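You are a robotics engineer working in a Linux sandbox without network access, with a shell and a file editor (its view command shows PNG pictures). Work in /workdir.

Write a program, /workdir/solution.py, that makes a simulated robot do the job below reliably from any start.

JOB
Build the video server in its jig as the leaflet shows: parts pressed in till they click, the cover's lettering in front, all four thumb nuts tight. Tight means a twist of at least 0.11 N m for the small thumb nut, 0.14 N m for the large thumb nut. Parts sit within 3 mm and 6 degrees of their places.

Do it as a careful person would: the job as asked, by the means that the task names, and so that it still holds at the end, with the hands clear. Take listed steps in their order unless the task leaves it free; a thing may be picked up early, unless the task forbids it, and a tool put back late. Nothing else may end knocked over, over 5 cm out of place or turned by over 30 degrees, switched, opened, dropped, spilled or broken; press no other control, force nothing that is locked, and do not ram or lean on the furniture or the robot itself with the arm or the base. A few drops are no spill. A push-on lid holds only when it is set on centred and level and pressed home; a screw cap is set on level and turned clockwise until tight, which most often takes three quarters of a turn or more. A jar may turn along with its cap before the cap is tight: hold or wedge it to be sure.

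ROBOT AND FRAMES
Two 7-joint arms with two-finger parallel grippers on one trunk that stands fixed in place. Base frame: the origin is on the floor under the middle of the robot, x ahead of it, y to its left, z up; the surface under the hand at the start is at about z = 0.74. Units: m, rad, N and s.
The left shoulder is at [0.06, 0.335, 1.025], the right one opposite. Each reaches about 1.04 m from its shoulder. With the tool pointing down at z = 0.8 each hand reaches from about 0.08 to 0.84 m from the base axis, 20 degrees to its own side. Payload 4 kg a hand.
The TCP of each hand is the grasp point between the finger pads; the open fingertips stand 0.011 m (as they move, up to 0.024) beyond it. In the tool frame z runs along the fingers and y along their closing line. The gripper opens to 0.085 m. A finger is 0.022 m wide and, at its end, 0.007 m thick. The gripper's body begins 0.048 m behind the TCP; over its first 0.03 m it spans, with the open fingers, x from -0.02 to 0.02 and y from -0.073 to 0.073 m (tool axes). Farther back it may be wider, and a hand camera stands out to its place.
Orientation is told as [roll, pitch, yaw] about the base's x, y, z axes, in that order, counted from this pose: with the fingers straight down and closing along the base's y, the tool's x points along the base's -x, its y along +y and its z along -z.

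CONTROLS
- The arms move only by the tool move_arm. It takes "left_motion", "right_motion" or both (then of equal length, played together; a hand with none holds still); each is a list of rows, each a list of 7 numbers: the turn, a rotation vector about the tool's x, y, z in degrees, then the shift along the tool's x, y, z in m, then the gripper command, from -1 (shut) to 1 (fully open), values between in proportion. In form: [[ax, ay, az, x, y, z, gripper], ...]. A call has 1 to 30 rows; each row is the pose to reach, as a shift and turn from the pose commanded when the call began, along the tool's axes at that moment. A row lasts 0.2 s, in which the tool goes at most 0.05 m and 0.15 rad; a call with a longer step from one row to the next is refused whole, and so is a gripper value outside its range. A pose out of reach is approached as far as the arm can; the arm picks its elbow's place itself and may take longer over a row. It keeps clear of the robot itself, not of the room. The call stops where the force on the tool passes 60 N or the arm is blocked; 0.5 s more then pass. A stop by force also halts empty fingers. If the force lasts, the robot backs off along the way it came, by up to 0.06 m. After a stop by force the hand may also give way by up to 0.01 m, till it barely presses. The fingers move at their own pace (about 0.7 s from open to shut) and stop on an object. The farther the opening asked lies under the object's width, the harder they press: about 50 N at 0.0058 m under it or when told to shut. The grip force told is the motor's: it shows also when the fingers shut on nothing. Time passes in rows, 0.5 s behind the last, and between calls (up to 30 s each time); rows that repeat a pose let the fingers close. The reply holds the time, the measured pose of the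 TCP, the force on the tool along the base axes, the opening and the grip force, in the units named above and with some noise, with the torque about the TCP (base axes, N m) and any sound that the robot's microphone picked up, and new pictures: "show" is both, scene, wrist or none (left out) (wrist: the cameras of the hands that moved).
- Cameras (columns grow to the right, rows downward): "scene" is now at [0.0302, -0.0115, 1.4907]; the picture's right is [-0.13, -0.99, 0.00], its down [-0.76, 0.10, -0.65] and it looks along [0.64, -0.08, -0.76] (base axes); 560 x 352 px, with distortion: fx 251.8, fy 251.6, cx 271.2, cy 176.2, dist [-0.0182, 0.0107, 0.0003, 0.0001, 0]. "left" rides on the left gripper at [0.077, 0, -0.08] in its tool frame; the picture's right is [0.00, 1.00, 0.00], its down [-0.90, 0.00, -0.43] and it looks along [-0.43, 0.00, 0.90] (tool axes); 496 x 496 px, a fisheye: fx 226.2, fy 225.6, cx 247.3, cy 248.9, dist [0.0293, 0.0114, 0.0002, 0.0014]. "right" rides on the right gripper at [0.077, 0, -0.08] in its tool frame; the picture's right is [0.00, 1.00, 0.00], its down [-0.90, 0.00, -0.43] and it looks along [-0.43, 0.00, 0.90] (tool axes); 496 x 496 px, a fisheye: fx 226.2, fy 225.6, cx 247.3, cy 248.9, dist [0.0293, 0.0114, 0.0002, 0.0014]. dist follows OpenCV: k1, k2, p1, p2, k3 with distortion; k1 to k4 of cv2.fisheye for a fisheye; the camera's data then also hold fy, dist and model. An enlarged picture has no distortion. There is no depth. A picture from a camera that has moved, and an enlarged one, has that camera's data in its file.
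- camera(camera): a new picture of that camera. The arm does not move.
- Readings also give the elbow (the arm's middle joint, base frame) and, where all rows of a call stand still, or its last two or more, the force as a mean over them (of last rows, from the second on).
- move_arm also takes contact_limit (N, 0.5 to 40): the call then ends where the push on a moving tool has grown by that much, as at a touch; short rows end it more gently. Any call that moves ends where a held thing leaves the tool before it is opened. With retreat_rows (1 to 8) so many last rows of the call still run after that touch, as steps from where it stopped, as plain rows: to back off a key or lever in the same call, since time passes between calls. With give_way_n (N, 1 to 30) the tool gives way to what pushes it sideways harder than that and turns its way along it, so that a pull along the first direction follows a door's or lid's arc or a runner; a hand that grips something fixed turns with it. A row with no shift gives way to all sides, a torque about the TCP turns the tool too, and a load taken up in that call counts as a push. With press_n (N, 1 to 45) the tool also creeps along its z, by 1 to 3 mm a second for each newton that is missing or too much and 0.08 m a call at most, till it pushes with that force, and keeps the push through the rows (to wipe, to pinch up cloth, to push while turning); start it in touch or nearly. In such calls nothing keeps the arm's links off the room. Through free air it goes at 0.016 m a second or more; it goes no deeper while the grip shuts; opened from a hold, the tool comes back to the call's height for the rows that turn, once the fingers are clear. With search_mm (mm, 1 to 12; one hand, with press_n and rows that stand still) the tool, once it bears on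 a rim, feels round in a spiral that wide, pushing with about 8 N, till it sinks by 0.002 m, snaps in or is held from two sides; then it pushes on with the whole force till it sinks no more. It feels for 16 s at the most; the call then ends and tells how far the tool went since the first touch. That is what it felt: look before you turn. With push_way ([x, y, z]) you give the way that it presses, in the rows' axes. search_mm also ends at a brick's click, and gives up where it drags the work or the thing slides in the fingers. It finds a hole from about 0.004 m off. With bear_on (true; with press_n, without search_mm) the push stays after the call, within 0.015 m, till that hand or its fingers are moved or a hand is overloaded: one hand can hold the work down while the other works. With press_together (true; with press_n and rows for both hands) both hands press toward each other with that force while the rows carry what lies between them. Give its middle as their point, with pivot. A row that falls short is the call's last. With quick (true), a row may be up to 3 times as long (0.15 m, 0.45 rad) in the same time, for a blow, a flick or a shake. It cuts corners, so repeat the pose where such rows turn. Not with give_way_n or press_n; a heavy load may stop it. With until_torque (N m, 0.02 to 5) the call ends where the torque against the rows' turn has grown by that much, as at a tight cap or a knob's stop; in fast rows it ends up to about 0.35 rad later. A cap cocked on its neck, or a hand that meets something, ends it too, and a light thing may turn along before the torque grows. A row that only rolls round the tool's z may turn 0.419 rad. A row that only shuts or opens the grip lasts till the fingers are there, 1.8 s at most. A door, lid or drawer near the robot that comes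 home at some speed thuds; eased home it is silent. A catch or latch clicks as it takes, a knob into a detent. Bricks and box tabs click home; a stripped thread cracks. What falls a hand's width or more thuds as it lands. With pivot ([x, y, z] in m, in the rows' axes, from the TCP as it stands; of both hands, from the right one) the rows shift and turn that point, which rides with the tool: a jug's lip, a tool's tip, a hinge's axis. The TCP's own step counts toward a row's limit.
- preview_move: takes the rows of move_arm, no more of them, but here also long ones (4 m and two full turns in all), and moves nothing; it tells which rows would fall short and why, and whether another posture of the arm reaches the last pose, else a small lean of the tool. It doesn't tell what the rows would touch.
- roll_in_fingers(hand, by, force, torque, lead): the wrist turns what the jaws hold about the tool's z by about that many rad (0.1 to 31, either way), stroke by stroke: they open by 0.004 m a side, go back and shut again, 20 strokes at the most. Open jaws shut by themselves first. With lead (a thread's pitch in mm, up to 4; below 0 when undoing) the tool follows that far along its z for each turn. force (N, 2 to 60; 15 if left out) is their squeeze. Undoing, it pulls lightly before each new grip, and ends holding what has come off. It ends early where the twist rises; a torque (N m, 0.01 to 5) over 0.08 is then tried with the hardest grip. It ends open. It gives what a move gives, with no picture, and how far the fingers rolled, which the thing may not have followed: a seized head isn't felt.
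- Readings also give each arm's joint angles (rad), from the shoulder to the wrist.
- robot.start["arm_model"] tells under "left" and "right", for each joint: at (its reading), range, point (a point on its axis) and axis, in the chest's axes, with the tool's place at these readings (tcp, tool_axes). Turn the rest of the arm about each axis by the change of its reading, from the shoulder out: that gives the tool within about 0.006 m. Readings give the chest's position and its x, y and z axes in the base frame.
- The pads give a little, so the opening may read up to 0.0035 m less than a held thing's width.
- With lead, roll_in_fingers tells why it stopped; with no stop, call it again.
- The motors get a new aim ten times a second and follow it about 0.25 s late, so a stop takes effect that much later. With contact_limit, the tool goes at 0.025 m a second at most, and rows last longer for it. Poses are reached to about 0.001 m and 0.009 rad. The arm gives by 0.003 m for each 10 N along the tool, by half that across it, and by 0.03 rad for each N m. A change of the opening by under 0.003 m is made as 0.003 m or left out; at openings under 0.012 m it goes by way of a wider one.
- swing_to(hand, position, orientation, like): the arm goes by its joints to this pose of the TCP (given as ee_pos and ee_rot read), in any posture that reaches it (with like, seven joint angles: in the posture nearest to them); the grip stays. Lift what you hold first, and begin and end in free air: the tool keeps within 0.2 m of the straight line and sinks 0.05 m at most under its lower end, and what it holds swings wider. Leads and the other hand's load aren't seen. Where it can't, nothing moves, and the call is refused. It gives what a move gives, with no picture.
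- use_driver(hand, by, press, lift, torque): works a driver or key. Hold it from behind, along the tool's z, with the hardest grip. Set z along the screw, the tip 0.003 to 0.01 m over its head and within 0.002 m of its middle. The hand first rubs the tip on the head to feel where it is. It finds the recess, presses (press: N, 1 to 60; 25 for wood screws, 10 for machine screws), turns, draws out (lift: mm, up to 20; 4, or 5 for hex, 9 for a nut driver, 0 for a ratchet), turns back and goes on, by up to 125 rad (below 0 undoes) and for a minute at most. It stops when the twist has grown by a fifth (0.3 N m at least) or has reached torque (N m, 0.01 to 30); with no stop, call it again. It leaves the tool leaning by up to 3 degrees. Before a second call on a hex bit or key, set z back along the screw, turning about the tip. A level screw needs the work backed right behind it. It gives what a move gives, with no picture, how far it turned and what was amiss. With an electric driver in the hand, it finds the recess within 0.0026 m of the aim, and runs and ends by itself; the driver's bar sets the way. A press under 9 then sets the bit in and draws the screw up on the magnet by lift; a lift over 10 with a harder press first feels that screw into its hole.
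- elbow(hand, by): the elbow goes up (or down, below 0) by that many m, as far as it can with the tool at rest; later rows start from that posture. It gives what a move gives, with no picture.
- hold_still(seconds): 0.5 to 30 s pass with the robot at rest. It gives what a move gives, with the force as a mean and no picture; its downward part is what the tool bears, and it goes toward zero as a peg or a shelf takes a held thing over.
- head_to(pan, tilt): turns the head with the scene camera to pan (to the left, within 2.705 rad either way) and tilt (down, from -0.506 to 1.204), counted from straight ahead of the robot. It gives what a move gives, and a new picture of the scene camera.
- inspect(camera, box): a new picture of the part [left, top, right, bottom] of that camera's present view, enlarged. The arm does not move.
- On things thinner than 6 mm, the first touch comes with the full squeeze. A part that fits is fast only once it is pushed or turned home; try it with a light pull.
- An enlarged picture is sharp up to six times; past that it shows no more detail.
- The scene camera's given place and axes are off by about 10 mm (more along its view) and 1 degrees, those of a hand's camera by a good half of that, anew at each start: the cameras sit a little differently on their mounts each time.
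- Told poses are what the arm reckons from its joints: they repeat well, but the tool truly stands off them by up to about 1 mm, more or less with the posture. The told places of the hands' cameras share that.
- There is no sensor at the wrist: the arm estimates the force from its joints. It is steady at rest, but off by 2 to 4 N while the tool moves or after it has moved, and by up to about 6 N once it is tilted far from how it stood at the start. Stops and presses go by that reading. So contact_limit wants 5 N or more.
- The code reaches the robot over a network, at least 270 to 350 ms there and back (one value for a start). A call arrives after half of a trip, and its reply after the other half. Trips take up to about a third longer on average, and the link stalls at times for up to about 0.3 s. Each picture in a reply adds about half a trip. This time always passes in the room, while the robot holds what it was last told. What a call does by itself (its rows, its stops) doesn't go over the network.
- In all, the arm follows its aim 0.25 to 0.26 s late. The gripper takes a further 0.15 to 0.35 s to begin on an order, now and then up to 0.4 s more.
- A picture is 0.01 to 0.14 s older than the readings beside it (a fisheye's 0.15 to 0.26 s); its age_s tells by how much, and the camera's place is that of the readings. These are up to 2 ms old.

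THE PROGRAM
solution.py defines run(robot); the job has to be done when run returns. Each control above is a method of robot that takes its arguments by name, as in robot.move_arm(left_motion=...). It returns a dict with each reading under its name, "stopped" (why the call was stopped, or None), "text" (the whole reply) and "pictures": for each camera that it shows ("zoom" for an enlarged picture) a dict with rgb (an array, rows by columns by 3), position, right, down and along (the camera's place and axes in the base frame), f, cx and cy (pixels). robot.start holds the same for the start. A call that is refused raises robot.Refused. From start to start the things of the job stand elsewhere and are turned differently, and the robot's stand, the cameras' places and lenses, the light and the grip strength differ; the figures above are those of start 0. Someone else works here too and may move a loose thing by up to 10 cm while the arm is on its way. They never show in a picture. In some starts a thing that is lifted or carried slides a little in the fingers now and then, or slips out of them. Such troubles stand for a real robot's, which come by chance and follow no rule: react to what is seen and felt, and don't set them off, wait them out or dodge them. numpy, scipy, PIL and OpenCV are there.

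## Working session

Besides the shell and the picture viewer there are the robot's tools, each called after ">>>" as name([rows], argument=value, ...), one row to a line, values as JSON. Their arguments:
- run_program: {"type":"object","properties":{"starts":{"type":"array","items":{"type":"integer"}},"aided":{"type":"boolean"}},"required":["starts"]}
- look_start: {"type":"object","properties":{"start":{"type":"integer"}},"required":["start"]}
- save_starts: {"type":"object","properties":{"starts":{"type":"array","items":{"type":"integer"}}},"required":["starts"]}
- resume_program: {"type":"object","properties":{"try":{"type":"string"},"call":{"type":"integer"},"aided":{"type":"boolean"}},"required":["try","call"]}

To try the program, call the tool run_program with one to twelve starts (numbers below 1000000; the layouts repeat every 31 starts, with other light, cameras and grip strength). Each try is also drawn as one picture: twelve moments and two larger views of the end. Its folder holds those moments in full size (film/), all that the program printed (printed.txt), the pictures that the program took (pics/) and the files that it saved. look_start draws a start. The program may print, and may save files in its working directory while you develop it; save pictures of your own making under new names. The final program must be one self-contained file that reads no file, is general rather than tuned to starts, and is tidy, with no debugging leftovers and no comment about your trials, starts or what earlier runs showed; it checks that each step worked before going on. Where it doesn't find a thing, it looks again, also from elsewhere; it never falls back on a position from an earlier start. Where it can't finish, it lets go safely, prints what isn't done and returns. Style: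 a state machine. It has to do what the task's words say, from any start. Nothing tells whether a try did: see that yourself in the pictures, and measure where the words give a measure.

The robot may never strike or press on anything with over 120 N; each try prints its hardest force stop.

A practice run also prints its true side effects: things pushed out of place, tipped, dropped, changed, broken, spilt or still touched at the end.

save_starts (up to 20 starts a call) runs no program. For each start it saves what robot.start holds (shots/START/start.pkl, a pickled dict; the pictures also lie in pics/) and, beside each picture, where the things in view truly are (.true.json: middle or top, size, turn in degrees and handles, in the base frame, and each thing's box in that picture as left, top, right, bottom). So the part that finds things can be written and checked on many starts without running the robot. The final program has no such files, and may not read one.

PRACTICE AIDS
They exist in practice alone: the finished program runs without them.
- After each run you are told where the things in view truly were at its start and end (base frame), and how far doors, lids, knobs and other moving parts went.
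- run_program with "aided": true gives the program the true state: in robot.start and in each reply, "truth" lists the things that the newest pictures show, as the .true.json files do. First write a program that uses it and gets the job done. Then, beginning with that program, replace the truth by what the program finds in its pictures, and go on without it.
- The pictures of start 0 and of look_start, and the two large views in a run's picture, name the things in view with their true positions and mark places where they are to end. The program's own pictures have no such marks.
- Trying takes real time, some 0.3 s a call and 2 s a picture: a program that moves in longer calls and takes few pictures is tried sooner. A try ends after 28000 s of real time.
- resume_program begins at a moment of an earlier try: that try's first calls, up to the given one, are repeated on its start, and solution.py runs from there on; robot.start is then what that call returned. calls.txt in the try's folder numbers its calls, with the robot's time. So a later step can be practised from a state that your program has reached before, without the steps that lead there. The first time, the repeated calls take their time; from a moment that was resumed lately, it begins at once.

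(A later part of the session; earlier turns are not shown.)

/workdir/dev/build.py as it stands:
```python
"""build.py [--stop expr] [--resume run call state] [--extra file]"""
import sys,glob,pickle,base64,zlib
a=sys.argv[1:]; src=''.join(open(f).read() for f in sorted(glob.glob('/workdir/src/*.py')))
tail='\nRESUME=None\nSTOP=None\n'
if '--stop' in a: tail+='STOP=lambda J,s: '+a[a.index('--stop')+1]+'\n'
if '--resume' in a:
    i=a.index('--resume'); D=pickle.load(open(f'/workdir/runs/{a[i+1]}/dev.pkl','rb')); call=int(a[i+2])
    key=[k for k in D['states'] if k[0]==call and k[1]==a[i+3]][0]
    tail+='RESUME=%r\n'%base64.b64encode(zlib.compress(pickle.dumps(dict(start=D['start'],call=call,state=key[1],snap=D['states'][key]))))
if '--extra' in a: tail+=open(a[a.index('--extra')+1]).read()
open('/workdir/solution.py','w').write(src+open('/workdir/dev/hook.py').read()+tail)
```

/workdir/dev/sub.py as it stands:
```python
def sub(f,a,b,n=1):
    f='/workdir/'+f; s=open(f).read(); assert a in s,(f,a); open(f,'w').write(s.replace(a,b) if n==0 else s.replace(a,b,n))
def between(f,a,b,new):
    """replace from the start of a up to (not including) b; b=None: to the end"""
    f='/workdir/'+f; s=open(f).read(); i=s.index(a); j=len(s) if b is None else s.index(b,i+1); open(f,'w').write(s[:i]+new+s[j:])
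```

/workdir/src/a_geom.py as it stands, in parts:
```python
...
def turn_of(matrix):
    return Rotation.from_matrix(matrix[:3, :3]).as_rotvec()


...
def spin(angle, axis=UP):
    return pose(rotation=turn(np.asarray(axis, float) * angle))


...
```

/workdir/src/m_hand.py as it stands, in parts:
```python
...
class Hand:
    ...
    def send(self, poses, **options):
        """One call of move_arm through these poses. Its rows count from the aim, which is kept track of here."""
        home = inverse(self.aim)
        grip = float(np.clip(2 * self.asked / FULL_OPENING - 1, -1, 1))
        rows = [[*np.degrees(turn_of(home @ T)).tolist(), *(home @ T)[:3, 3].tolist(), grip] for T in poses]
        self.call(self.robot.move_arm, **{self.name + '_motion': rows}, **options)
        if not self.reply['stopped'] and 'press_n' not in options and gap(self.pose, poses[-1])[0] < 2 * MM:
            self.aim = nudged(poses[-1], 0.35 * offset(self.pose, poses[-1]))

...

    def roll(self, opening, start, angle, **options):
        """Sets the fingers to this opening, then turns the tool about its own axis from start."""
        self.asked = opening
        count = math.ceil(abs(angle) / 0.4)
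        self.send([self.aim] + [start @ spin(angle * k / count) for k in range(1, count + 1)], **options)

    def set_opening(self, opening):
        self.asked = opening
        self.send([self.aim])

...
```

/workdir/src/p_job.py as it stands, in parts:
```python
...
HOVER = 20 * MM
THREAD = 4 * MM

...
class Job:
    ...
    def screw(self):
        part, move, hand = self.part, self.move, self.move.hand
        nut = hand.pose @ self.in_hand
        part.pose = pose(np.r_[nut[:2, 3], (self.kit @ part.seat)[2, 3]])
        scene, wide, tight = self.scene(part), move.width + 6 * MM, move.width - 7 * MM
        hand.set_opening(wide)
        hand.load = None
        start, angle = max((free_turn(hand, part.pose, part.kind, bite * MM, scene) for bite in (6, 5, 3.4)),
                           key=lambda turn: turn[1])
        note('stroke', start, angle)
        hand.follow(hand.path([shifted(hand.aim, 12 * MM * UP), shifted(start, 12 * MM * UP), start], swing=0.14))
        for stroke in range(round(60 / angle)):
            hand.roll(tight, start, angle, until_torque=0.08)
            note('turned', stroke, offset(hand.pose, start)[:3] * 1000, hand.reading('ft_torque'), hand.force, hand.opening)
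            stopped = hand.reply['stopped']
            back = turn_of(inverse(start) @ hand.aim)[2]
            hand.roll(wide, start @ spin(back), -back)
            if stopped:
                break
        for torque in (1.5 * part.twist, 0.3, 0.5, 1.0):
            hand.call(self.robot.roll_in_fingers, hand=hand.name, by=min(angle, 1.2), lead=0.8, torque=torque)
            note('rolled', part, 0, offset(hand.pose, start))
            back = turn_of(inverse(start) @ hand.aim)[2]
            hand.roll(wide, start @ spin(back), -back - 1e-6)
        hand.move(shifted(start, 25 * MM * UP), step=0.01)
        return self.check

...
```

```bash
cd /workdir; cat > dev/lg <<'E'
#!/bin/bash
# lg run from-regex [count]
sed -n "/$2/,\$p" /workdir/runs/$1/log.txt | grep '^\[' | grep -v '== \(choose\|plan\|align\|check\|insert\|grip\)' | cut -c1-${W:-260} | head -${3:-40}
E
chmod +x dev/lg; dev/lg 014_start2 '# down main' | grep -v '# recog.*[a-z] \(cover\|board\|cage\|disk\|block\|card\|fan\|sink\|module\)'; dev/lg 014_start19 '# plan small'
```

```text
[65 178s] # down main board [ 0.96  0.34 -0.01 -0.13  0.13  0.03] F [ 1.3 -1.4  5.1]
[66 179s] # pressed main board [ 0.96  0.34 -0.01 -0.13  0.02  0.14] F [ 1.45 -0.65  5.1 ]
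[67 181s] # pressed main board [ 0.76  0.24 -0.11 -0.13  0.13  0.14] F [1.66 0.1  1.49]
[69 183s] # check main board 0.73 [ 0.64  0.04 -0.   -0.09  0.03  0.14] err [ 0.16 -1.32  0.56] tilt 0/0
[69 183s] == locate small thumb nut
[74 194s] # recognise small thumb nut 1.14/0.83 0.75/0.58 0.52/0.29 err [ 0.05 -1.32  0.92] tilt 0/0
[74 194s] # plan small thumb nut left tool [-0.   -0.   28.08] z [ 0.  0. -1.] y [-1.  0.  0.] w 15.0 tilts [0, 0]
[76 198s] # pregrasp small thumb nut 0.02 [ 1.39  0.6  -0.   -0.    0.    0.  ] err [-0.57 28.28  0.92] tilt 0/0
[76 198s] !! TROUBLE the small thumb nut has moved
[76 198s] == locate small thumb nut
[80 205s] # recognise small thumb nut  
[80 205s] !! TROUBLE the small thumb nut is not where it was
[80 205s] == locate small thumb nut
[80 205s] == survey small thumb nut
[97 229s] # recognise small thumb nut 1.03/0.77 0.68/0.55 0.64/0.44 err [ 0.23 -2.    1.1 ] tilt 0/0
[97 229s] == locate small thumb nut
[102 242s] # recognise small thumb nut 1.11/0.82 0.76/0.59 0.55/0.29 err [ 0.23 -1.89  1.16] tilt 0/0
[102 242s] # plan small thumb nut right tool [-0.    0.   28.08] z [ 0.  0. -1.] y [ 0. -1.  0.] w 15.0 tilts [0, 0]
[105 252s] # pregrasp small thumb nut 0.86 [ 0.43 -0.97 -0.    0.   -0.05  0.  ] err [ 0.65 -2.86  1.16] tilt 0/0
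[107 256s] # gripped small thumb nut 0.0147 0.015
[110 260s] # align small thumb nut 0.81 [ 0.34 -0.23  0.05 -0.02  0.17  0.  ] server 0.64 [ 0.31 -0.12 -0.4  -0.05 -0.02 -0.11]
[113 266s] # down small thumb nut [-0.1  -0.35  1.53  0.25  0.11 -0.03] F [-2.5 -1.1  5.6]
[113 266s] == screw small thumb nut
[114 268s] # stroke [611.67 -76.76 791.86  97.89 151.05   0.  ] 2.75
[115 271s] Traceback (most recent call last):
[74 201s] # plan small thumb nut right tool [ 0.   -0.   28.08] z [-0.  0. -1.] y [-0.87 -0.5   0.  ] w 15.0 tilts [0, 0]
[77 212s] # pregrasp small thumb nut 0.88 [-0.24 -0.41  0.01 -0.05 -0.03  0.  ] err [-0.13 -0.03  0.75] tilt 0/0
[79 217s] # gripped small thumb nut 0.0147 0.015
[82 222s] # align small thumb nut 0.8 [ 0.35  0.68  0.05 -0.02  0.21  0.  ] server 0.69 [-0.28 -0.59 -0.1  -0.02  0.04 -0.25]
[85 228s] # down small thumb nut [ 0.25 -0.38  0.58  0.18 -0.02 -0.01] F [-1.8 -0.9  5.9]
[85 228s] == screw small thumb nut
[86 230s] # stroke [612.14 -76.51 791.9   94.08 153.45   0.  ] 2.8
[87 234s] Traceback (most recent call last):
```

```bash
cd /workdir; cat > dev/p.py <<'E'
from sub import *
between('src/m_hand.py',"    def roll(self, opening","    def set_opening",'''    def roll(self, opening, angle, **options):
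        """Sets the fingers to this opening, then turns the tool about its own axis."""
        self.asked = opening
        self.send([self.aim @ spin(a) for a in np.linspace(0, angle, math.ceil(abs(angle) / 0.4) + 1)], **options)

''')
sub('src/m_hand.py',"rows = [[*np.degrees(turn_of(home @ T)).tolist(), *(home @ T)[:3, 3].tolist(), grip] for T in poses]","rows = [np.r_[np.degrees(turn_of(home @ T)), (home @ T)[:3, 3], grip].round(6).tolist() for T in poses]")
sub('src/p_job.py',"hand.roll(tight, start, angle,","hand.roll(tight, angle,")
sub('src/p_job.py',"hand.roll(wide, start @ spin(back), -back)","hand.roll(wide, -back)")
sub('src/p_job.py',"hand.roll(wide, start @ spin(back), -back - 1e-6)","hand.roll(wide, -back)")
sub('src/p_job.py',"THREAD = 4","THREAD = 5")
E
python3 dev/p.py; python3 dev/build.py --resume 014_start19 85 screw; tail -3 runs/014_start19/calls.txt | cut -c1-150
```

```text
85 228.1 s move_arm
86 229.9 s move_arm
87 233.6 s move_arm
```

>>> resume_program(try="014_start19", call=85, aided=true)

```text
start 19: the program ran to its end; ended at 313 s after 31 calls; force stops 0; side effects: none; picture: runs/015_start19/film.png
truly, at the start (base frame, m): main board middle [0.73, -0.04, 0.766], turned -90.0 degrees; server cover middle [0.74, 0.165, 0.804], turned -90.0 degrees; small thumb nut middle [0.58, 0.08, 0.753], turned -90.0 degrees; small thumb nut middle [0.58, 0.13, 0.753], turned -90.0 degrees; heat sink middle [0.78, -0.139, 0.76], turned -103.0 degrees; memory module middle [0.635, 0.11, 0.763], turned -90.0 degrees; network card middle [0.587, 0.285, 0.753], turned 76.0 degrees; power block middle [0.627, 0.25, 0.761], turned -90.0 degrees; cooling fan middle [0.568, -0.351, 0.753], turned -31.0 degrees; disk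 cage middle [0.73, -0.25, 0.763], turned -90.0 degrees; small disk middle [0.735, -0.33, 0.783], turned -90.0 degrees; small disk middle [0.735, -0.39, 0.783], turned -90.0 degrees; large thumb nut middle [0.617, -0.226, 0.754], turned -152.0 degrees; large thumb nut middle [0.6, -0.275, 0.754], turned -90.0 degrees; server chassis middle [0.58, -0.07, 0.797], turned -90.0 degrees; server kit board middle [0.655, -0.07, 0.749], turned -90.0 degrees
truly, at the end (base frame, m): main board middle [0.579, -0.034, 0.766], turned -90.0 degrees; server cover middle [0.74, 0.165, 0.804], turned -90.0 degrees; small thumb nut middle [0.611, -0.076, 0.769], turned 69.0 degrees; small thumb nut middle [0.547, 0.0, 0.77], turned -29.0 degrees; heat sink middle [0.78, -0.139, 0.76], turned -103.0 degrees; memory module middle [0.635, 0.11, 0.763], turned -90.0 degrees; network card middle [0.587, 0.285, 0.753], turned 76.0 degrees; power block middle [0.627, 0.25, 0.761], turned -90.0 degrees; cooling fan middle [0.568, -0.351, 0.753], turned -31.0 degrees; disk cage middle [0.73, -0.25, 0.763], turned -90.0 degrees; small disk middle [0.735, -0.33, 0.783], turned -90.0 degrees; small disk middle [0.735, -0.39, 0.783], turned -90.0 degrees; large thumb nut middle [0.617, -0.226, 0.754], turned -152.0 degrees; large thumb nut middle [0.6, -0.275, 0.754], turned -90.0 degrees; server chassis middle [0.579, -0.07, 0.797], turned -90.0 degrees; server kit board middle [0.655, -0.07, 0.749], turned -90.0 degrees
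^^^^^^^^^^^^^^^
                       key=lambda turn: turn[1])
                       ^^^^^^^^^^^^^^^^^^^^^^^^^
  File "solution.py", line 1503, in <genexpr>
    start, angle = max((free_turn(hand, part.pose, part.kind, bite * MM, scene) for bite in (6, 5, 3.4)),
                        ~~~~~~~~~^^^^^^^^^^^^^^^^^^^^^^^^^^^^^^^^^^^^^^^^^^^^^^
  File "solution.py", line 973, in free_turn
    return tools[longest[1] - longest[0] + 1 + spare], (longest[0] - 1 - 2 * spare) * step
           ~~~~~^^^^^^^^^^^^^^^^^^^^^^^^^^^^^^^^^^^^^
IndexError: index 191 is out of bounds for axis 0 with size 189

seated 2 calls 116 pics 5 cpu 2
```

```bash
cd /workdir; dev/lg 015_start19 '== screw' 40
```

```text
[86 0s] == screw small thumb nut
[87 231s] # stroke [612.14 -76.61 791.9   94.08 153.45   0.  ] 2.8
[89 237s]     move_arm {'until_torque': 0.08} stopped in row 3 (right hand): the torque grew by the amount asked 
[89 237s] # turned 0 [-0.24  0.31 -1.5 ] [-0.28, -0.22, -0.06] [1.  0.8 0.3] 0.0147
[91 246s]     roll_in_fingers {'hand': 'right', 'by': 1.2, 'lead': 0.8, 'torque': 0.165}  {'fingers rolled': 1.204, 'strokes': 2}
[91 246s] # rolled small thumb nut [ -0.84   0.41  -1.8   -0.16   0.21 -68.98] F [ 0.3  -0.66 -0.04]
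[93 255s]     roll_in_fingers {'hand': 'right', 'by': 1.2, 'lead': 0.8, 'torque': 0.3}  {'fingers rolled': 1.204, 'strokes': 2}
[93 255s] # rolled small thumb nut [ -0.54   0.21  -1.7   -0.29   0.16 -68.98] F [ 0.2  -0.13 -0.08]
[95 265s]     roll_in_fingers {'hand': 'right', 'by': 1.2, 'lead': 0.8, 'torque': 0.5}  {'fingers rolled': 1.204, 'strokes': 2}
[95 265s] # rolled small thumb nut [ -0.44   0.41  -1.9   -0.15   0.26 -68.47] F [0.33 0.07 0.32]
[97 275s]     roll_in_fingers {'hand': 'right', 'by': 1.2, 'lead': 0.8, 'torque': 1.0}  {'fingers rolled': 1.204, 'strokes': 2}
[97 275s] # rolled small thumb nut [ -0.94   0.31  -1.9   -0.14  -0.17 -69.16] F [-0.21  0.5   1.28]
[100 278s] # check small thumb nut 0.82 [ 0.25  0.21  1.56  0.09 -0.04 -0.  ] err [ 0.39 -0.41 -1.96] tilt 0/0
[100 278s] == locate small thumb nut
[105 290s] # recognise small thumb nut 1.17/0.85 0.75/0.54 0.58/0.29 err [-0.01  0.59 -0.38] tilt 0/0
[105 290s] # plan small thumb nut left tool [-0.    0.   30.08] z [ 0.  0. -1.] y [0. 1. 0.] w 15.0 tilts [0, 0]
[107 296s] # pregrasp small thumb nut 0.79 [ 0.26  0.21  0.03  0.    0.03 -0.  ] err [ 0.26  0.8  -0.35] tilt 0/0
[109 300s] # gripped small thumb nut 0.0147 0.015
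[112 305s] # align small thumb nut 0.83 [-0.09 -0.07 -0.07 -0.   -0.23  0.  ] server 0.61 [-1.36  1.19 -0.14 -0.04  0.01 -0.06]
[115 311s] # down small thumb nut [ 0.63 -0.09 -0.78 -0.08 -0.25  0.21] F [0.9 1.2 5.6]
[115 311s] == screw small thumb nut
[116 312s] Traceback (most recent call last):
```

```bash
cd /workdir; ls; wc -l src/*.py dev/*.py; cat src/p_job.py
```

```text
dev
pics
runs
shots
solution.py
src
start0
tab.py
v
    95 src/a_geom.py
   129 src/b_solid.py
    39 src/c_cam.py
   153 src/d_parts.py
   133 src/e_fit.py
   282 src/f_find.py
    63 src/k_kin.py
   110 src/l_plan.py
   169 src/m_hand.py
    63 src/n_setup.py
   307 src/p_job.py
    63 dev/base.py
    11 dev/build.py
    32 dev/c1.py
    26 dev/d1.py
    21 dev/d2.py
    23 dev/d3.py
    14 dev/d4.py
    35 dev/e1.py
    55 dev/e2.py
    35 dev/e3.py
    18 dev/e4.py
    22 dev/g1.py
    43 dev/g2.py
    28 dev/g3.py
    12 dev/g4.py
    11 dev/g5.py
    94 dev/hook.py
    91 dev/lib.py
    19 dev/mont.py
    12 dev/p.py
     5 dev/sub.py
    12 dev/t.py
  2225 total


# ---------------------------------------------------------------- the job

class Part:
    """One part of the kit: its seat in the chassis, and how far above that it first meets the server."""

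    def __init__(self, kind, x, y, z, entry, twist=None):
        self.kind, self.seat, self.entry, self.twist = kind, spot(x, y, z), entry * MM, twist
        self.pose, self.seated, self.tries = None, False, 0

    def solid(self):
        return self.kind.solid.at(self.pose)

    def centre(self):
        return apply(self.pose, self.kind.middle)


def leaflet():
    return ([Part(BOARD, 0, 35, 10, 12)]
            + [Part(SMALL_NUT, x, y, 11.6, 10.4, twist=0.11) for x, y in STUDS[::-1]]
            + [Part(CARD, -8, -8, 11.6, 6.6), Part(POWER, 8, 76, 11.6, 4.9), Part(MEMORY, -42, 21, 11.6, 6.5),
               Part(SINK, -4, 35, 13.5, 4.5), Part(FAN, -4, 35, 33.5, 5), Part(CAGE, 0, -63, 3, 6),
               Part(DISK, 0, -78, 7.7, 25.3), Part(DISK, 0, -48, 7.7, 25.3), Part(COVER, 0, 0, 3, 95)]
            + [Part(LARGE_NUT, x, y, 89, 9, twist=0.14) for x, y in POSTS])


PLAINEST_FIRST = (COVER, BOARD, CAGE, DISK, POWER, CARD, FAN, SINK, MEMORY, LARGE_NUT, SMALL_NUT)
SURVEY_SPOTS = ((10, 170), (160, 90), (160, 290), (0, 310))
SAFE_HEIGHT = 0.13
HOVER = 20 * MM
THREAD = 5 * MM


def patch(centre, radius):
    """Points that mark out a level round patch."""
    return centre + radius * np.array([[1, 0, 0], [-1, 0, 0], [0, 1, 0], [0, -1, 0], [0, 0, 0]])


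class Job:
    def __init__(self, robot):
        self.robot = robot
        self.hands = [Hand(robot, 'right'), Hand(robot, 'left')]
        self.parts = leaflet()
        self.grasps = functools.lru_cache(None)(Grasps)
        self.kit = self.part = self.move = self.in_hand = None

    def run(self):
        state = self.set_up
        while state:
            try:
                state = state()
            except Trouble as trouble:
                state = self.recover(trouble)

    # what is known

    def server(self):
        return join([CHASSIS.solid] + [part.kind.solid.at(part.seat) for part in self.parts if part.seated])

    def surroundings(self, without=None):
        loose = [part.solid() for part in self.parts
                 if part.pose is not None and not part.seated and part is not without]
        return join([FIXTURES.at(self.kit)] + loose)

    def scene(self, without=None):
        return self.surroundings(without) + self.server().at(self.kit)

    def nearest_hand(self, point):
        return min(self.hands, key=lambda hand: np.linalg.norm(point - hand.kinematics.shoulder))

    # getting about and looking

    def travel(self, hand, goal):
        for other in self.hands:
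            if other is not hand and gap(other.pose, other.rest)[0] > 0.03:
                self.go(other, other.rest)
        self.go(hand, goal)

    def go(self, hand, goal):
        path = hand.route(goal, self.scene(self.part if hand.load else None), self.kit[2, 3] + SAFE_HEIGHT)
        if path is None:
            raise Trouble('no clear way for the hand')
        if not hand.follow(path):
            raise Trouble('the hand did not get through')

    def view_of(self, hand, points, distance, slant, earlier=()):
        vantage = hand.vantage(points, distance, slant, self.scene(self.part), earlier)
        if vantage is None:
            raise Trouble('no place to look from')
        self.travel(hand, vantage)
        return hand.look(points, 0.0)

    def recognise(self, part, views, least_merit):
        known = self.scene(part)
        evidences = [Evidence(view, known + view.hand) for view in views]
        found = detect(evidences, part.kind, known, seeds(evidences, part.kind, 6))
        note('recognise', part, found)
        part.pose = found[0][2] if found and found[0][0] > least_merit else None
        return part.pose is not None

    # states

    def set_up(self):
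        for hand in self.hands:
            hand.move(hand.rest)
        self.kit = find_kit(self.robot.camera(camera='scene')['pictures']['scene'])
        note('kit', self.kit)
        return self.tune_cameras

    def tune_cameras(self):
        for hand in self.hands:
            views = []
            for goal in tuning_poses(hand, self.kit):
                self.travel(hand, goal)
                views.append(hand.look(apply(self.kit, patch(np.zeros(3), 0.125) * [0.7, 1, 1]), 0.02))
            hand.cast = np.median([colour_cast(view, paints_seen(view, self.scene() + view.hand), 'mat')
                                   for view in views], 0)
            for view in views:
                view.cast = hand.cast
            hand.mount, kit, share = tune(views, hand.told_mount, self.kit)
            note('tuned', hand.name, kit, share)
            level = self.touch_floor(hand, kit)
            hand.mount, kit, share = tune(views, hand.told_mount, kit, level)
            note('tuned', hand.name, kit, share)
            if hand is self.hands[0]:
                self.kit = kit
            hand.bias = (self.kit - kit)[:3, 3]
            hand.aim = hand.pose
        return self.survey

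    def touch_floor(self, hand, kit):
        """The level of the chassis as the hand feels it."""
        hand.asked = 0.0
        floor = 2 * CHASSIS.solid.half[0, 2]
        touch = kit @ pose([0, -0.055, floor + tip_depth(0)], tool_rotation(-math.pi / 2))
        self.travel(hand, shifted(touch, 8 * MM * UP))
        hand.move(shifted(touch, -6 * MM * UP), step=MM, contact_limit=6)
        level = hand.pose[2, 3] - tip_depth(0) - floor
        note('touch', level, hand.force)
        hand.move(shifted(touch, 20 * MM * UP))
        hand.asked = FULL_OPENING
        return level

    def survey(self):
        views = []
        for hand in self.hands[::-1]:
            for x, y in SURVEY_SPOTS:
                centre = apply(self.kit, np.array([x, y * hand.kinematics.side, 0]) * MM)
                views.append(self.view_of(hand, patch(centre, 0.13), 0.31, 0.3))
        for kind in PLAINEST_FIRST:
            for part in self.parts:
                if part.kind is kind and part.pose is None and not part.seated:
                    self.recognise(part, views, 0.45)
        return self.choose

    def choose(self):
        self.part = next((part for part in self.parts if not part.seated), None)
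        return self.part and self.locate

    def locate(self):
        part = self.part
        if part.pose is None:
            return self.survey
        hand, points = self.nearest_hand(part.centre()), patch(part.centre(), 1.1 * part.kind.radius + 0.025)
        views = []
        for _ in range(2):
            views.append(self.view_of(hand, points, max(0.18, 0.12 + 1.7 * part.kind.radius), 0.45, views))
        if not self.recognise(part, views, 0.6):
            raise Trouble(f'the {part.kind.name} is not where it was')
        return self.plan

    def plan(self):
        part = self.part
        thread = THREAD if part.twist else 0.0
        targets = [Target(shifted(T, thread * UP), part.entry - thread + HOVER, coaxial=part.twist is not None)
                   for T in part.kind.alike(self.kit @ part.seat)]
        self.move = plan_move(self.hands, self.grasps(part.kind), part.pose, targets, self.scene(part))
        note('plan', part, self.move)
        if self.move is None:
            raise Trouble(f'no way to hold the {part.kind.name}')
        return self.grip

    def grip(self):
        part, move, hand = self.part, self.move, self.move.hand
        scene, at = self.scene(part), part.pose @ move.tool
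        openings = [min(FULL_OPENING, move.width + 2 * play * MM) for play in (10, 7, 4)]
        hand.asked = next((o for o in openings if gripper(o).at(at).clearance(scene) > 4 * MM), openings[-1])
        rise = part.solid().corners()[:, 2].max() - gripper(hand.asked).at(at).corners()[:, 2].min() + 12 * MM
        self.travel(hand, hand.kinematics.within_reach(shifted(at, rise * UP)))
        view = hand.look(part.solid().corners(), 0.2)
        share, T = fit([view], part.kind.solid, part.pose, scene, 3 * MM, (0.002, 0.002, 0.0004, 0.005, 0.005, 0.03))
        note('pregrasp', part, share, T, view)
        if share < 0.3 or part.kind.apart(T, part.pose)[0] > 4 * MM:
            raise Trouble(f'the {part.kind.name} has moved')
        part.pose, at = T, T @ move.tool
        if not hand.follow([hand.kinematics.within_reach(T) for T in hand.path([shifted(at, rise * UP), at], 4 * MM)],
                           contact_limit=8):
            raise Trouble(f'the fingers met something on their way to the {part.kind.name}')
        hand.set_opening(max(0.0, move.width - 7 * MM))
        note('gripped', part, hand.opening, move.width)
        if not -4.5 * MM < hand.opening - move.width < 2 * MM:
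            raise Trouble(f'the fingers missed the {part.kind.name}')
        self.in_hand = inverse(move.tool)
        hand.load = part.kind.solid.at(self.in_hand)
        hand.move(shifted(at, 12 * MM * UP), step=4 * MM)
        return self.align

    def align(self):
        part, move, hand = self.part, self.move, self.move.hand
        seat = inverse(self.kit) @ move.target.pose
        self.travel(hand, shifted(move.target.pose @ inverse(self.in_hand), move.target.rise * UP))
        held = hand.load.at(hand.pose)
        points = np.r_[held.corners(), part.kind.solid.at(move.target.pose).corners()]
        view = hand.look(np.r_[points, patch(move.target.pose[:3, 3], 0.04)], 0.05)
        share, T = fit([view], part.kind.solid, view.tool @ self.in_hand, self.scene(part), 3 * MM,
                       (0.001, 0.0004, 0.0005, 0.004, 0.01, 0.004), view.tool @ pose([0, 0, tip_depth(move.width) - 5 * MM]))
        before, self.in_hand = self.in_hand, inverse(view.tool) @ T
        hand.load = part.kind.solid.at(self.in_hand)
        met, kit = fit([view], self.server(), self.kit, self.surroundings(part) + part.kind.solid.at(T), 3 * MM,
                       (0.001, 0.001, 0.0005, 0.002, 0.002, 0.005), move.target.pose)
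        note('align', part, share, before, met, kit, view)
        if met > 0.35:
            self.kit = kit
        move.target.pose = self.kit @ seat
        return self.insert

    def insert(self):
        part, move, hand = self.part, self.move, self.move.hand
        home = move.target.pose @ inverse(self.in_hand)
        down = (home[:3, :3].T @ -UP).tolist()

        def height():
            return (hand.pose - home)[2, 3]

        entry = move.target.rise - HOVER
        hand.move(shifted(home, move.target.rise * UP))
        hand.move(shifted(home, (entry + 4 * MM) * UP), step=5 * MM, contact_limit=8)
        hand.move(shifted(home, -3 * MM * UP), step=2 * MM, contact_limit=8)
        note('down', part, height(), offset(hand.pose, home))
        if height() > entry - 1.5 * MM:
            hand.send([hand.aim] * 3, press_n=12, search_mm=4, push_way=down)
            note('searched', part, height(), offset(hand.pose, home))
        if part.twist:
            return self.screw
        for force in () if part.kind is BOARD else (15, 30, 45):
            hand.send([hand.aim] * 5, press_n=force, push_way=down)
            note('pressed', part, height(), offset(hand.pose, home))
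            if 'click' in hand.reply['text']:
                break
        hand.send([hand.aim] * 3)
        note('pressed', part, height(), offset(hand.pose, home))
        hand.set_opening(move.width + 6 * MM)
        note('pressed', part, height(), offset(hand.pose, home))
        hand.load = None
        part.pose = move.target.pose
        hand.move(shifted(hand.pose, 25 * MM * UP), step=0.01)
        return self.check

    def screw(self):
        part, move, hand = self.part, self.move, self.move.hand
        nut = hand.pose @ self.in_hand
        part.pose = pose(np.r_[nut[:2, 3], (self.kit @ part.seat)[2, 3]])
        scene, wide, tight = self.scene(part), move.width + 6 * MM, move.width - 7 * MM
        hand.set_opening(wide)
        hand.load = None
        start, angle = max((free_turn(hand, part.pose, part.kind, bite * MM, scene) for bite in (6, 5, 3.4)),
                           key=lambda turn: turn[1])
        note('stroke', start, angle)
        hand.follow(hand.path([shifted(hand.aim, 12 * MM * UP), shifted(start, 12 * MM * UP), start], swing=0.14))
        for stroke in range(round(60 / angle)):
            hand.roll(tight, angle, until_torque=0.08)
            note('turned', stroke, offset(hand.pose, start)[:3] * 1000, hand.reading('ft_torque'), hand.force, hand.opening)
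            stopped = hand.reply['stopped']
            back = turn_of(inverse(start) @ hand.aim)[2]
            hand.roll(wide, -back)
            if stopped:
                break
        for torque in (1.5 * part.twist, 0.3, 0.5, 1.0):
            hand.call(self.robot.roll_in_fingers, hand=hand.name, by=min(angle, 1.2), lead=0.8, torque=torque)
            note('rolled', part, 0, offset(hand.pose, start))
            back = turn_of(inverse(start) @ hand.aim)[2]
            hand.roll(wide, -back)
        hand.move(shifted(start, 25 * MM * UP), step=0.01)
        return self.check

    def check(self):
        part, hand = self.part, self.move.hand
        view = hand.look(np.r_[part.solid().corners(), patch(part.centre(), 0.04)], 0.05)
        share, T = fit([view], part.kind.solid, part.pose, self.scene(part), 3 * MM, (0.001, 0.001, 0.003, 0.02, 0.02, 0.02))
        note('check', part, share, T, view)
        part.seated = True
        return self.choose

    def recover(self, trouble):
        print('Trouble:', trouble)
        for hand in self.hands:
            if hand.load is not None:
                return None
        self.part.tries += 1
        if self.part.tries > 2:
            return None
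        return self.locate


def run(robot):
    Job(robot).run()
```

```bash
cd /workdir; cat src/m_hand.py src/l_plan.py
```

```text
# ---------------------------------------------------------------- a hand and its camera

FULL_OPENING = 0.085
SIGHT = np.array([-math.sin(0.27), 0.0, math.cos(0.27)])


class Trouble(Exception):
    """A step did not work out; the state machine decides where to go on."""


class Hand:
    def __init__(self, robot, name):
        self.robot, self.name = robot, name
        self.kinematics = Kinematics(robot.start, name)
        self.reply = robot.start
        self.lens = robot.start['pictures'][name]
        self.bias, self.cast = np.zeros(3), np.ones(3)
        self.told_mount = inverse(self.pose) @ camera_pose(self.lens)
        self.mount, self.aim = self.told_mount, self.pose
        self.asked = FULL_OPENING
        self.load = None
        side = self.kinematics.side
        self.rest = pose(self.kinematics.shoulder + [0.3, 0.025 * side, 0.005], tool_rotation(1.2 * side))

    def reading(self, name):
        return self.reply[f'{self.name}_{name}']

    @property
    def pose(self):
        rotation = Rotation.from_euler('xyz', self.reading('ee_rot')).as_matrix()
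        return pose(self.reading('ee_pos') + self.bias, rotation @ TOOL_DOWN)

    @property
    def opening(self):
        return self.reading('width')

    @property
    def force(self):
        return np.array(self.reply.get(self.name + '_mean force', self.reading('wrist_force')))

    def body(self):
        """The hand and what it holds, in the tool's frame."""
        return gripper(self.opening) if self.load is None else gripper(self.opening) + self.load

    def send(self, poses, **options):
        """One call of move_arm through these poses. Its rows count from the aim, which is kept track of here."""
        home = inverse(self.aim)
        grip = float(np.clip(2 * self.asked / FULL_OPENING - 1, -1, 1))
        rows = [np.r_[np.degrees(turn_of(home @ T)), (home @ T)[:3, 3], grip].round(6).tolist() for T in poses]
        self.call(self.robot.move_arm, **{self.name + '_motion': rows}, **options)
        if not self.reply['stopped'] and 'press_n' not in options and gap(self.pose, poses[-1])[0] < 2 * MM:
            self.aim = nudged(poses[-1], 0.35 * offset(self.pose, poses[-1]))

    def call(self, control, **arguments):
        self.reply = control(**arguments)
        self.aim = self.pose

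    def path(self, goals, step=0.04, swing=0.11):
        """Poses along straight lines through the goals, turning the way that the last joint has room for."""
        poses, start, roll = [], self.aim, self.reading('joint angles')[6]
        for goal in goals:
            (yaw0, lean0), (yaw1, lean1) = yaw_and_lean(start), yaw_and_lean(goal)
            yaw, shift = wrap(yaw1 - yaw0), goal[:3, 3] - start[:3, 3]
            if gap(start, goal)[1] > 0.2:
                wanted = self.kinematics.roll_sense * (roll - self.kinematics.roll(goal))
                yaw += 2 * math.pi * round((wanted - yaw) / (2 * math.pi))
            count = max(1, math.ceil(np.linalg.norm(shift) / step),
                        math.ceil(math.hypot(yaw, np.linalg.norm(lean1 - lean0)) / swing))
            poses += [pose(start[:3, 3] + s * shift, tool_rotation(yaw0 + s * yaw, lean0 + s * (lean1 - lean0)))
                      for s in np.arange(1, count + 1) / count]
            start, roll = goal, self.kinematics.roll(goal)
        return poses

    def follow(self, path, **options):
        """Returns False if the tool was stopped or fell short."""
        while path:
            count = math.ceil(len(path) / math.ceil(len(path) / 30))
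            self.send(path[:count], **options)
            distance, angle = gap(self.pose, path[count - 1])
            if self.reply['stopped'] or distance > 0.005 or angle > 0.025:
                return False
            path = path[count:]
        return True

    def move(self, goal, step=0.04, **options):
        return self.follow(self.path([goal], step), **options)

    def route(self, goal, scene, safe_level):
        """A path to the goal that keeps clear of the scene, over safe_level where the arm can; or None."""
        start, body = self.aim, self.body()
        ends = [(T, min(0.015, body.at(T).clearance(scene))) for T in (start, goal)]

        def over(T, level, inward):
            hanging = T[2, 3] - body.at(T).corners()[:, 2].min()
            toward = unit((self.kinematics.shoulder - T[:3, 3]) * [1, 1, 0])
            return shifted(T, inward * toward + UP * max(0.0, level + hanging - T[2, 3]))

        def clear(T):
            needed = min(room + 0.15 * np.linalg.norm((T - end)[:2, 3]) for end, room in ends)
            return body.at(T).clearance(scene, 0.016) > min(0.012, needed - 0.3 * abs(needed) - 0.3 * MM)

        ways = [[over(start, level, inward), over(goal, level, inward), goal]
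                for level in safe_level + np.array([0, 0.04, -0.04, -0.07]) for inward in (0.0, 0.06, 0.12)]
        if gap(start, goal)[0] < 0.05:
            ways.insert(0, [goal])
        for way in ways:
            path = [self.kinematics.within_reach(T) for T in self.path(way, 0.01, 0.03)]
            if all(clear(T) for T in path):
                return thinned(start, path)
        return None

    def roll(self, opening, angle, **options):
        """Sets the fingers to this opening, then turns the tool about its own axis."""
        self.asked = opening
        self.send([self.aim @ spin(a) for a in np.linspace(0, angle, math.ceil(abs(angle) / 0.4) + 1)], **options)

    def set_opening(self, opening):
        self.asked = opening
        self.send([self.aim])

    def vantage(self, points, distance, slant, scene, earlier=()):
        """The best pose from which to look at these points, from another side than the earlier views; or None."""
        centre, body = points.mean(0), self.body()
        leans = [np.zeros(3)] + [size * np.array([math.cos(a), math.sin(a), 0])
                                 for size in (0.25, 0.5) for a in np.arange(8) * math.pi / 4]
        turns = [tool_rotation(yaw, lean) for yaw in np.arange(12) * math.pi / 6 for lean in leans]
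        tools = np.array([pose(centre - R @ (self.mount[:3, 3] + distance * SIGHT), R) for R in turns])
        sights, margins = tools[:, :3, :3] @ SIGHT, self.kinematics.margin(tools)
        costs = ((np.arccos(-sights[:, 2]) - slant) / 0.2) ** 2 + (1 - margins) - 3 * tools[:, 2, 2]
        costs += 0.2 * np.abs(self.kinematics.joints(tools)[2][:, 1] - self.reading('joint angles')[6])
        for view in earlier:
            costs += 3 * np.exp(-np.square(sights - unit(centre - view.pose[:3, 3])).sum(1) / 0.3)
        best, least = None, np.inf
        for index in np.argsort(costs):
            if costs[index] < least and margins[index] > 0.1 and body.at(tools[index]).clearance(scene) > 0.02:
                eye = apply(tools[index], self.mount[:3, 3])
                hidden = scene.cast(eye, unit(points - eye))[0] < np.linalg.norm(points - eye, axis=1) - 0.015
                if costs[index] + 6 * hidden.mean() < least:
                    best, least = tools[index], costs[index] + 6 * hidden.mean()
        return best

    def look(self, points, border=0.1):
        """An enlarged picture of the part of the camera's view in which these points lie."""
        local = apply(inverse(self.pose @ self.mount), points)
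        radius = np.hypot(local[:, 0], local[:, 1]) + 1e-9
        angle = np.minimum(np.arctan2(radius, local[:, 2]), 0.95)
        angle = angle * np.polyval([*self.lens['dist'][::-1], 1.0], angle ** 2)
        pixels = self.lens['f'] * local[:, :2] * (angle / radius)[:, None] + [self.lens['cx'], self.lens['cy']]
        middle = (pixels.min(0) + pixels.max(0)) / 2
        size = self.lens['rgb'].shape[0]
        half = int(np.clip(np.ptp(pixels, axis=0).max() * (0.5 + border), 42, 0.36 * size))
        u, v = np.clip(middle, half + 0.08 * size, 0.92 * size - half).astype(int).tolist()
        data = self.robot.inspect(camera=self.name, box=[u - half, v - half, u + half, v + half])['pictures']['zoom']
        tool = shifted(camera_pose(data) @ inverse(self.told_mount), self.bias)
        return View(data, tool @ self.mount, tool, gripper(self.opening).at(tool), self.cast)


def thinned(start, path):
    """As few poses of a dense path as make rows of an allowed length and keep its corners."""
    kept, anchor = [], start
    for T, following in zip(path, path[1:]):
        distance, angle = gap(following, anchor)
        aside = np.linalg.norm(np.cross((T - anchor)[:3, 3], unit((following - anchor)[:3, 3])))
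        if distance > 0.045 or angle > 0.135 or aside > MM:
            kept.append(T)
            anchor = T
    return kept + path[-1:]


# ---------------------------------------------------------------- choosing grasps

PAD_HALF_WIDTH = 11 * MM
MOST_TILT = 0.96


class Grasps:
    """The ways to hold one kind of part: poses of the tool in the part's frame, with their widths and costs."""

    def __init__(self, kind):
        found = [entry for axis, block in kind.grips for entry in self._on(kind, axis, block.centre[0], block.half[0])]
        turned = kind.alike(np.eye(4))[:max(1, kind.turns // 2)]
        found = [(T @ tool @ side, *rest) for tool, *rest in found for T in turned for side in (spin(0), spin(math.pi))]
        self.tools, self.widths, self.costs = (np.array(column) for column in zip(*found))

    @staticmethod
    def _on(kind, axis, centre, half):
        closing, width = np.eye(3)[axis], 2 * half[axis]
        others = [k for k in range(3) if k != axis]
        face = np.zeros((900, 3))
        face[:, others] = pixel_grid(-half[others], half[others], 30)
        jaws = gripper(width + 6 * MM)
        for angle in np.radians(np.arange(0, 360, 7.5)):
            z = turn(closing * angle) @ np.eye(3)[others[1]]
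            x = np.cross(closing, z)
            along, across = face @ z, face @ x
            room = max(0.0, across.max() - 0.7 * PAD_HALF_WIDTH)
            for slide in np.linspace(-room, room, 2 * min(4, round(room / 0.007)) + 3)[1:-1] if room > 0.004 else [0.0]:
                under = np.abs(across - slide) < PAD_HALF_WIDTH
                for bite in np.array([3.5, 5, 7, 9, 13, 20]) * MM:
                    depth = along[under].min() + bite
                    patch = face[under & (along < depth)]
                    tool = pose(centre + slide * x + (depth - tip_depth(width)) * z, np.c_[x, closing, z])
                    spread = np.linalg.norm(patch.std(0))
                    lever = np.linalg.norm((centre + patch.mean(0) - kind.middle)[:2])
                    if jaws.at(tool).clearance(kind.solid, 2 * MM) > MM:
                        yield tool, width, 2 * MM / spread + 3 * MM / bite + lever / 0.04


class Move:
    """One part's way from where it lies to a target, in one hand."""

    def __init__(self, hand, tool, width, target):
        self.hand, self.tool, self.width, self.target = hand, tool, width, target


class Target:
    """A pose for a part, and from how high above it the part has to come straight down."""

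    def __init__(self, T, rise, cost=0.0, coaxial=False):
        self.pose, self.rise, self.cost, self.coaxial = T, rise, cost, coaxial


def strain(hand, tools, rise, easy_tilt):
    """The cost of reaching each of these poses and the one above it."""
    tilt = np.arccos(np.clip(-tools[:, 2, 2], -1, 1))
    cost = np.full(len(tools), np.inf)
    usable = tilt < MOST_TILT
    above = tools[usable].copy()
    above[:, 2, 3] += rise
    margin = np.minimum(hand.kinematics.margin(tools[usable]), hand.kinematics.margin(above))
    cost[usable] = np.where(margin > 0, 0.5 * (1 - margin) ** 2 + (tilt[usable] / easy_tilt) ** 2, np.inf)
    return cost


def free_turn(hand, nut, kind, bite, scene):
    """The longest clockwise turn that the fingers can give a nut at this pose: the tool's first pose and the angle."""
    width, step = 2 * kind.grips[0][1].half[0, 1], 0.05
    above = pose(nut[:3, 3] + UP * (kind.size[2] - bite + tip_depth(width)), TOOL_DOWN)
    tools = np.array([above @ spin(angle) for angle in np.arange(0, 3 * math.pi, step)])
    jaws = gripper(width) + gripper(width + 6 * MM)
    longest, run = (0, 0), 0
    for index, margin in enumerate(hand.kinematics.margin(tools)):
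        run = run + 1 if margin > 0.5 and jaws.at(tools[index]).clearance(scene, 3 * MM) > MM else 0
        longest = max(longest, (run, index))
    spare = max(0, longest[0] - round(3.0 / step)) // 2 + 2
    return tools[longest[1] - longest[0] + 1 + spare], (longest[0] - 1 - 2 * spare) * step


def plan_move(hands, grasps, source, targets, scene):
    """The cheapest Move that is in reach and clear of the scene at both ends, or None."""
    options = []
    for hand in hands:
        picking = grasps.costs + strain(hand, source @ grasps.tools, 12 * MM, 0.8)
        usable = np.nonzero(picking < np.inf)[0]
        tools = grasps.tools[usable]
        for target in targets:
            costs = picking[usable] + strain(hand, target.pose @ tools, target.rise, 0.55) + target.cost
            if target.coaxial:
                costs[(tools[:, 2, 2] > -0.9999) | (np.abs(tools[:, :2, 3]).max(1) > 0.1 * MM)] = np.inf
            options += [(cost, index, hand, target) for cost, index in zip(costs, usable) if cost < np.inf]

    def tightness(T, index, play):
        tool, width = T @ grasps.tools[index], grasps.widths[index]
        room = join([gripper(width), gripper(width + 2 * play)]).at(tool).clearance(scene, 8 * MM)
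        return np.inf if room < 1.2 * MM else 1.2 * MM / room

    best, least, at_source = None, np.inf, {}
    for cost, index, hand, target in sorted(options, key=lambda option: option[0]):
        if cost + 0.3 >= least:
            break
        if index not in at_source:
            at_source[index] = tightness(source, index, 4 * MM)
        if cost + at_source[index] < least:
            cost += at_source[index] + tightness(target.pose, index, 3 * MM)
            if cost < least:
                best, least = Move(hand, grasps.tools[index], grasps.widths[index], target), cost
    return best
```

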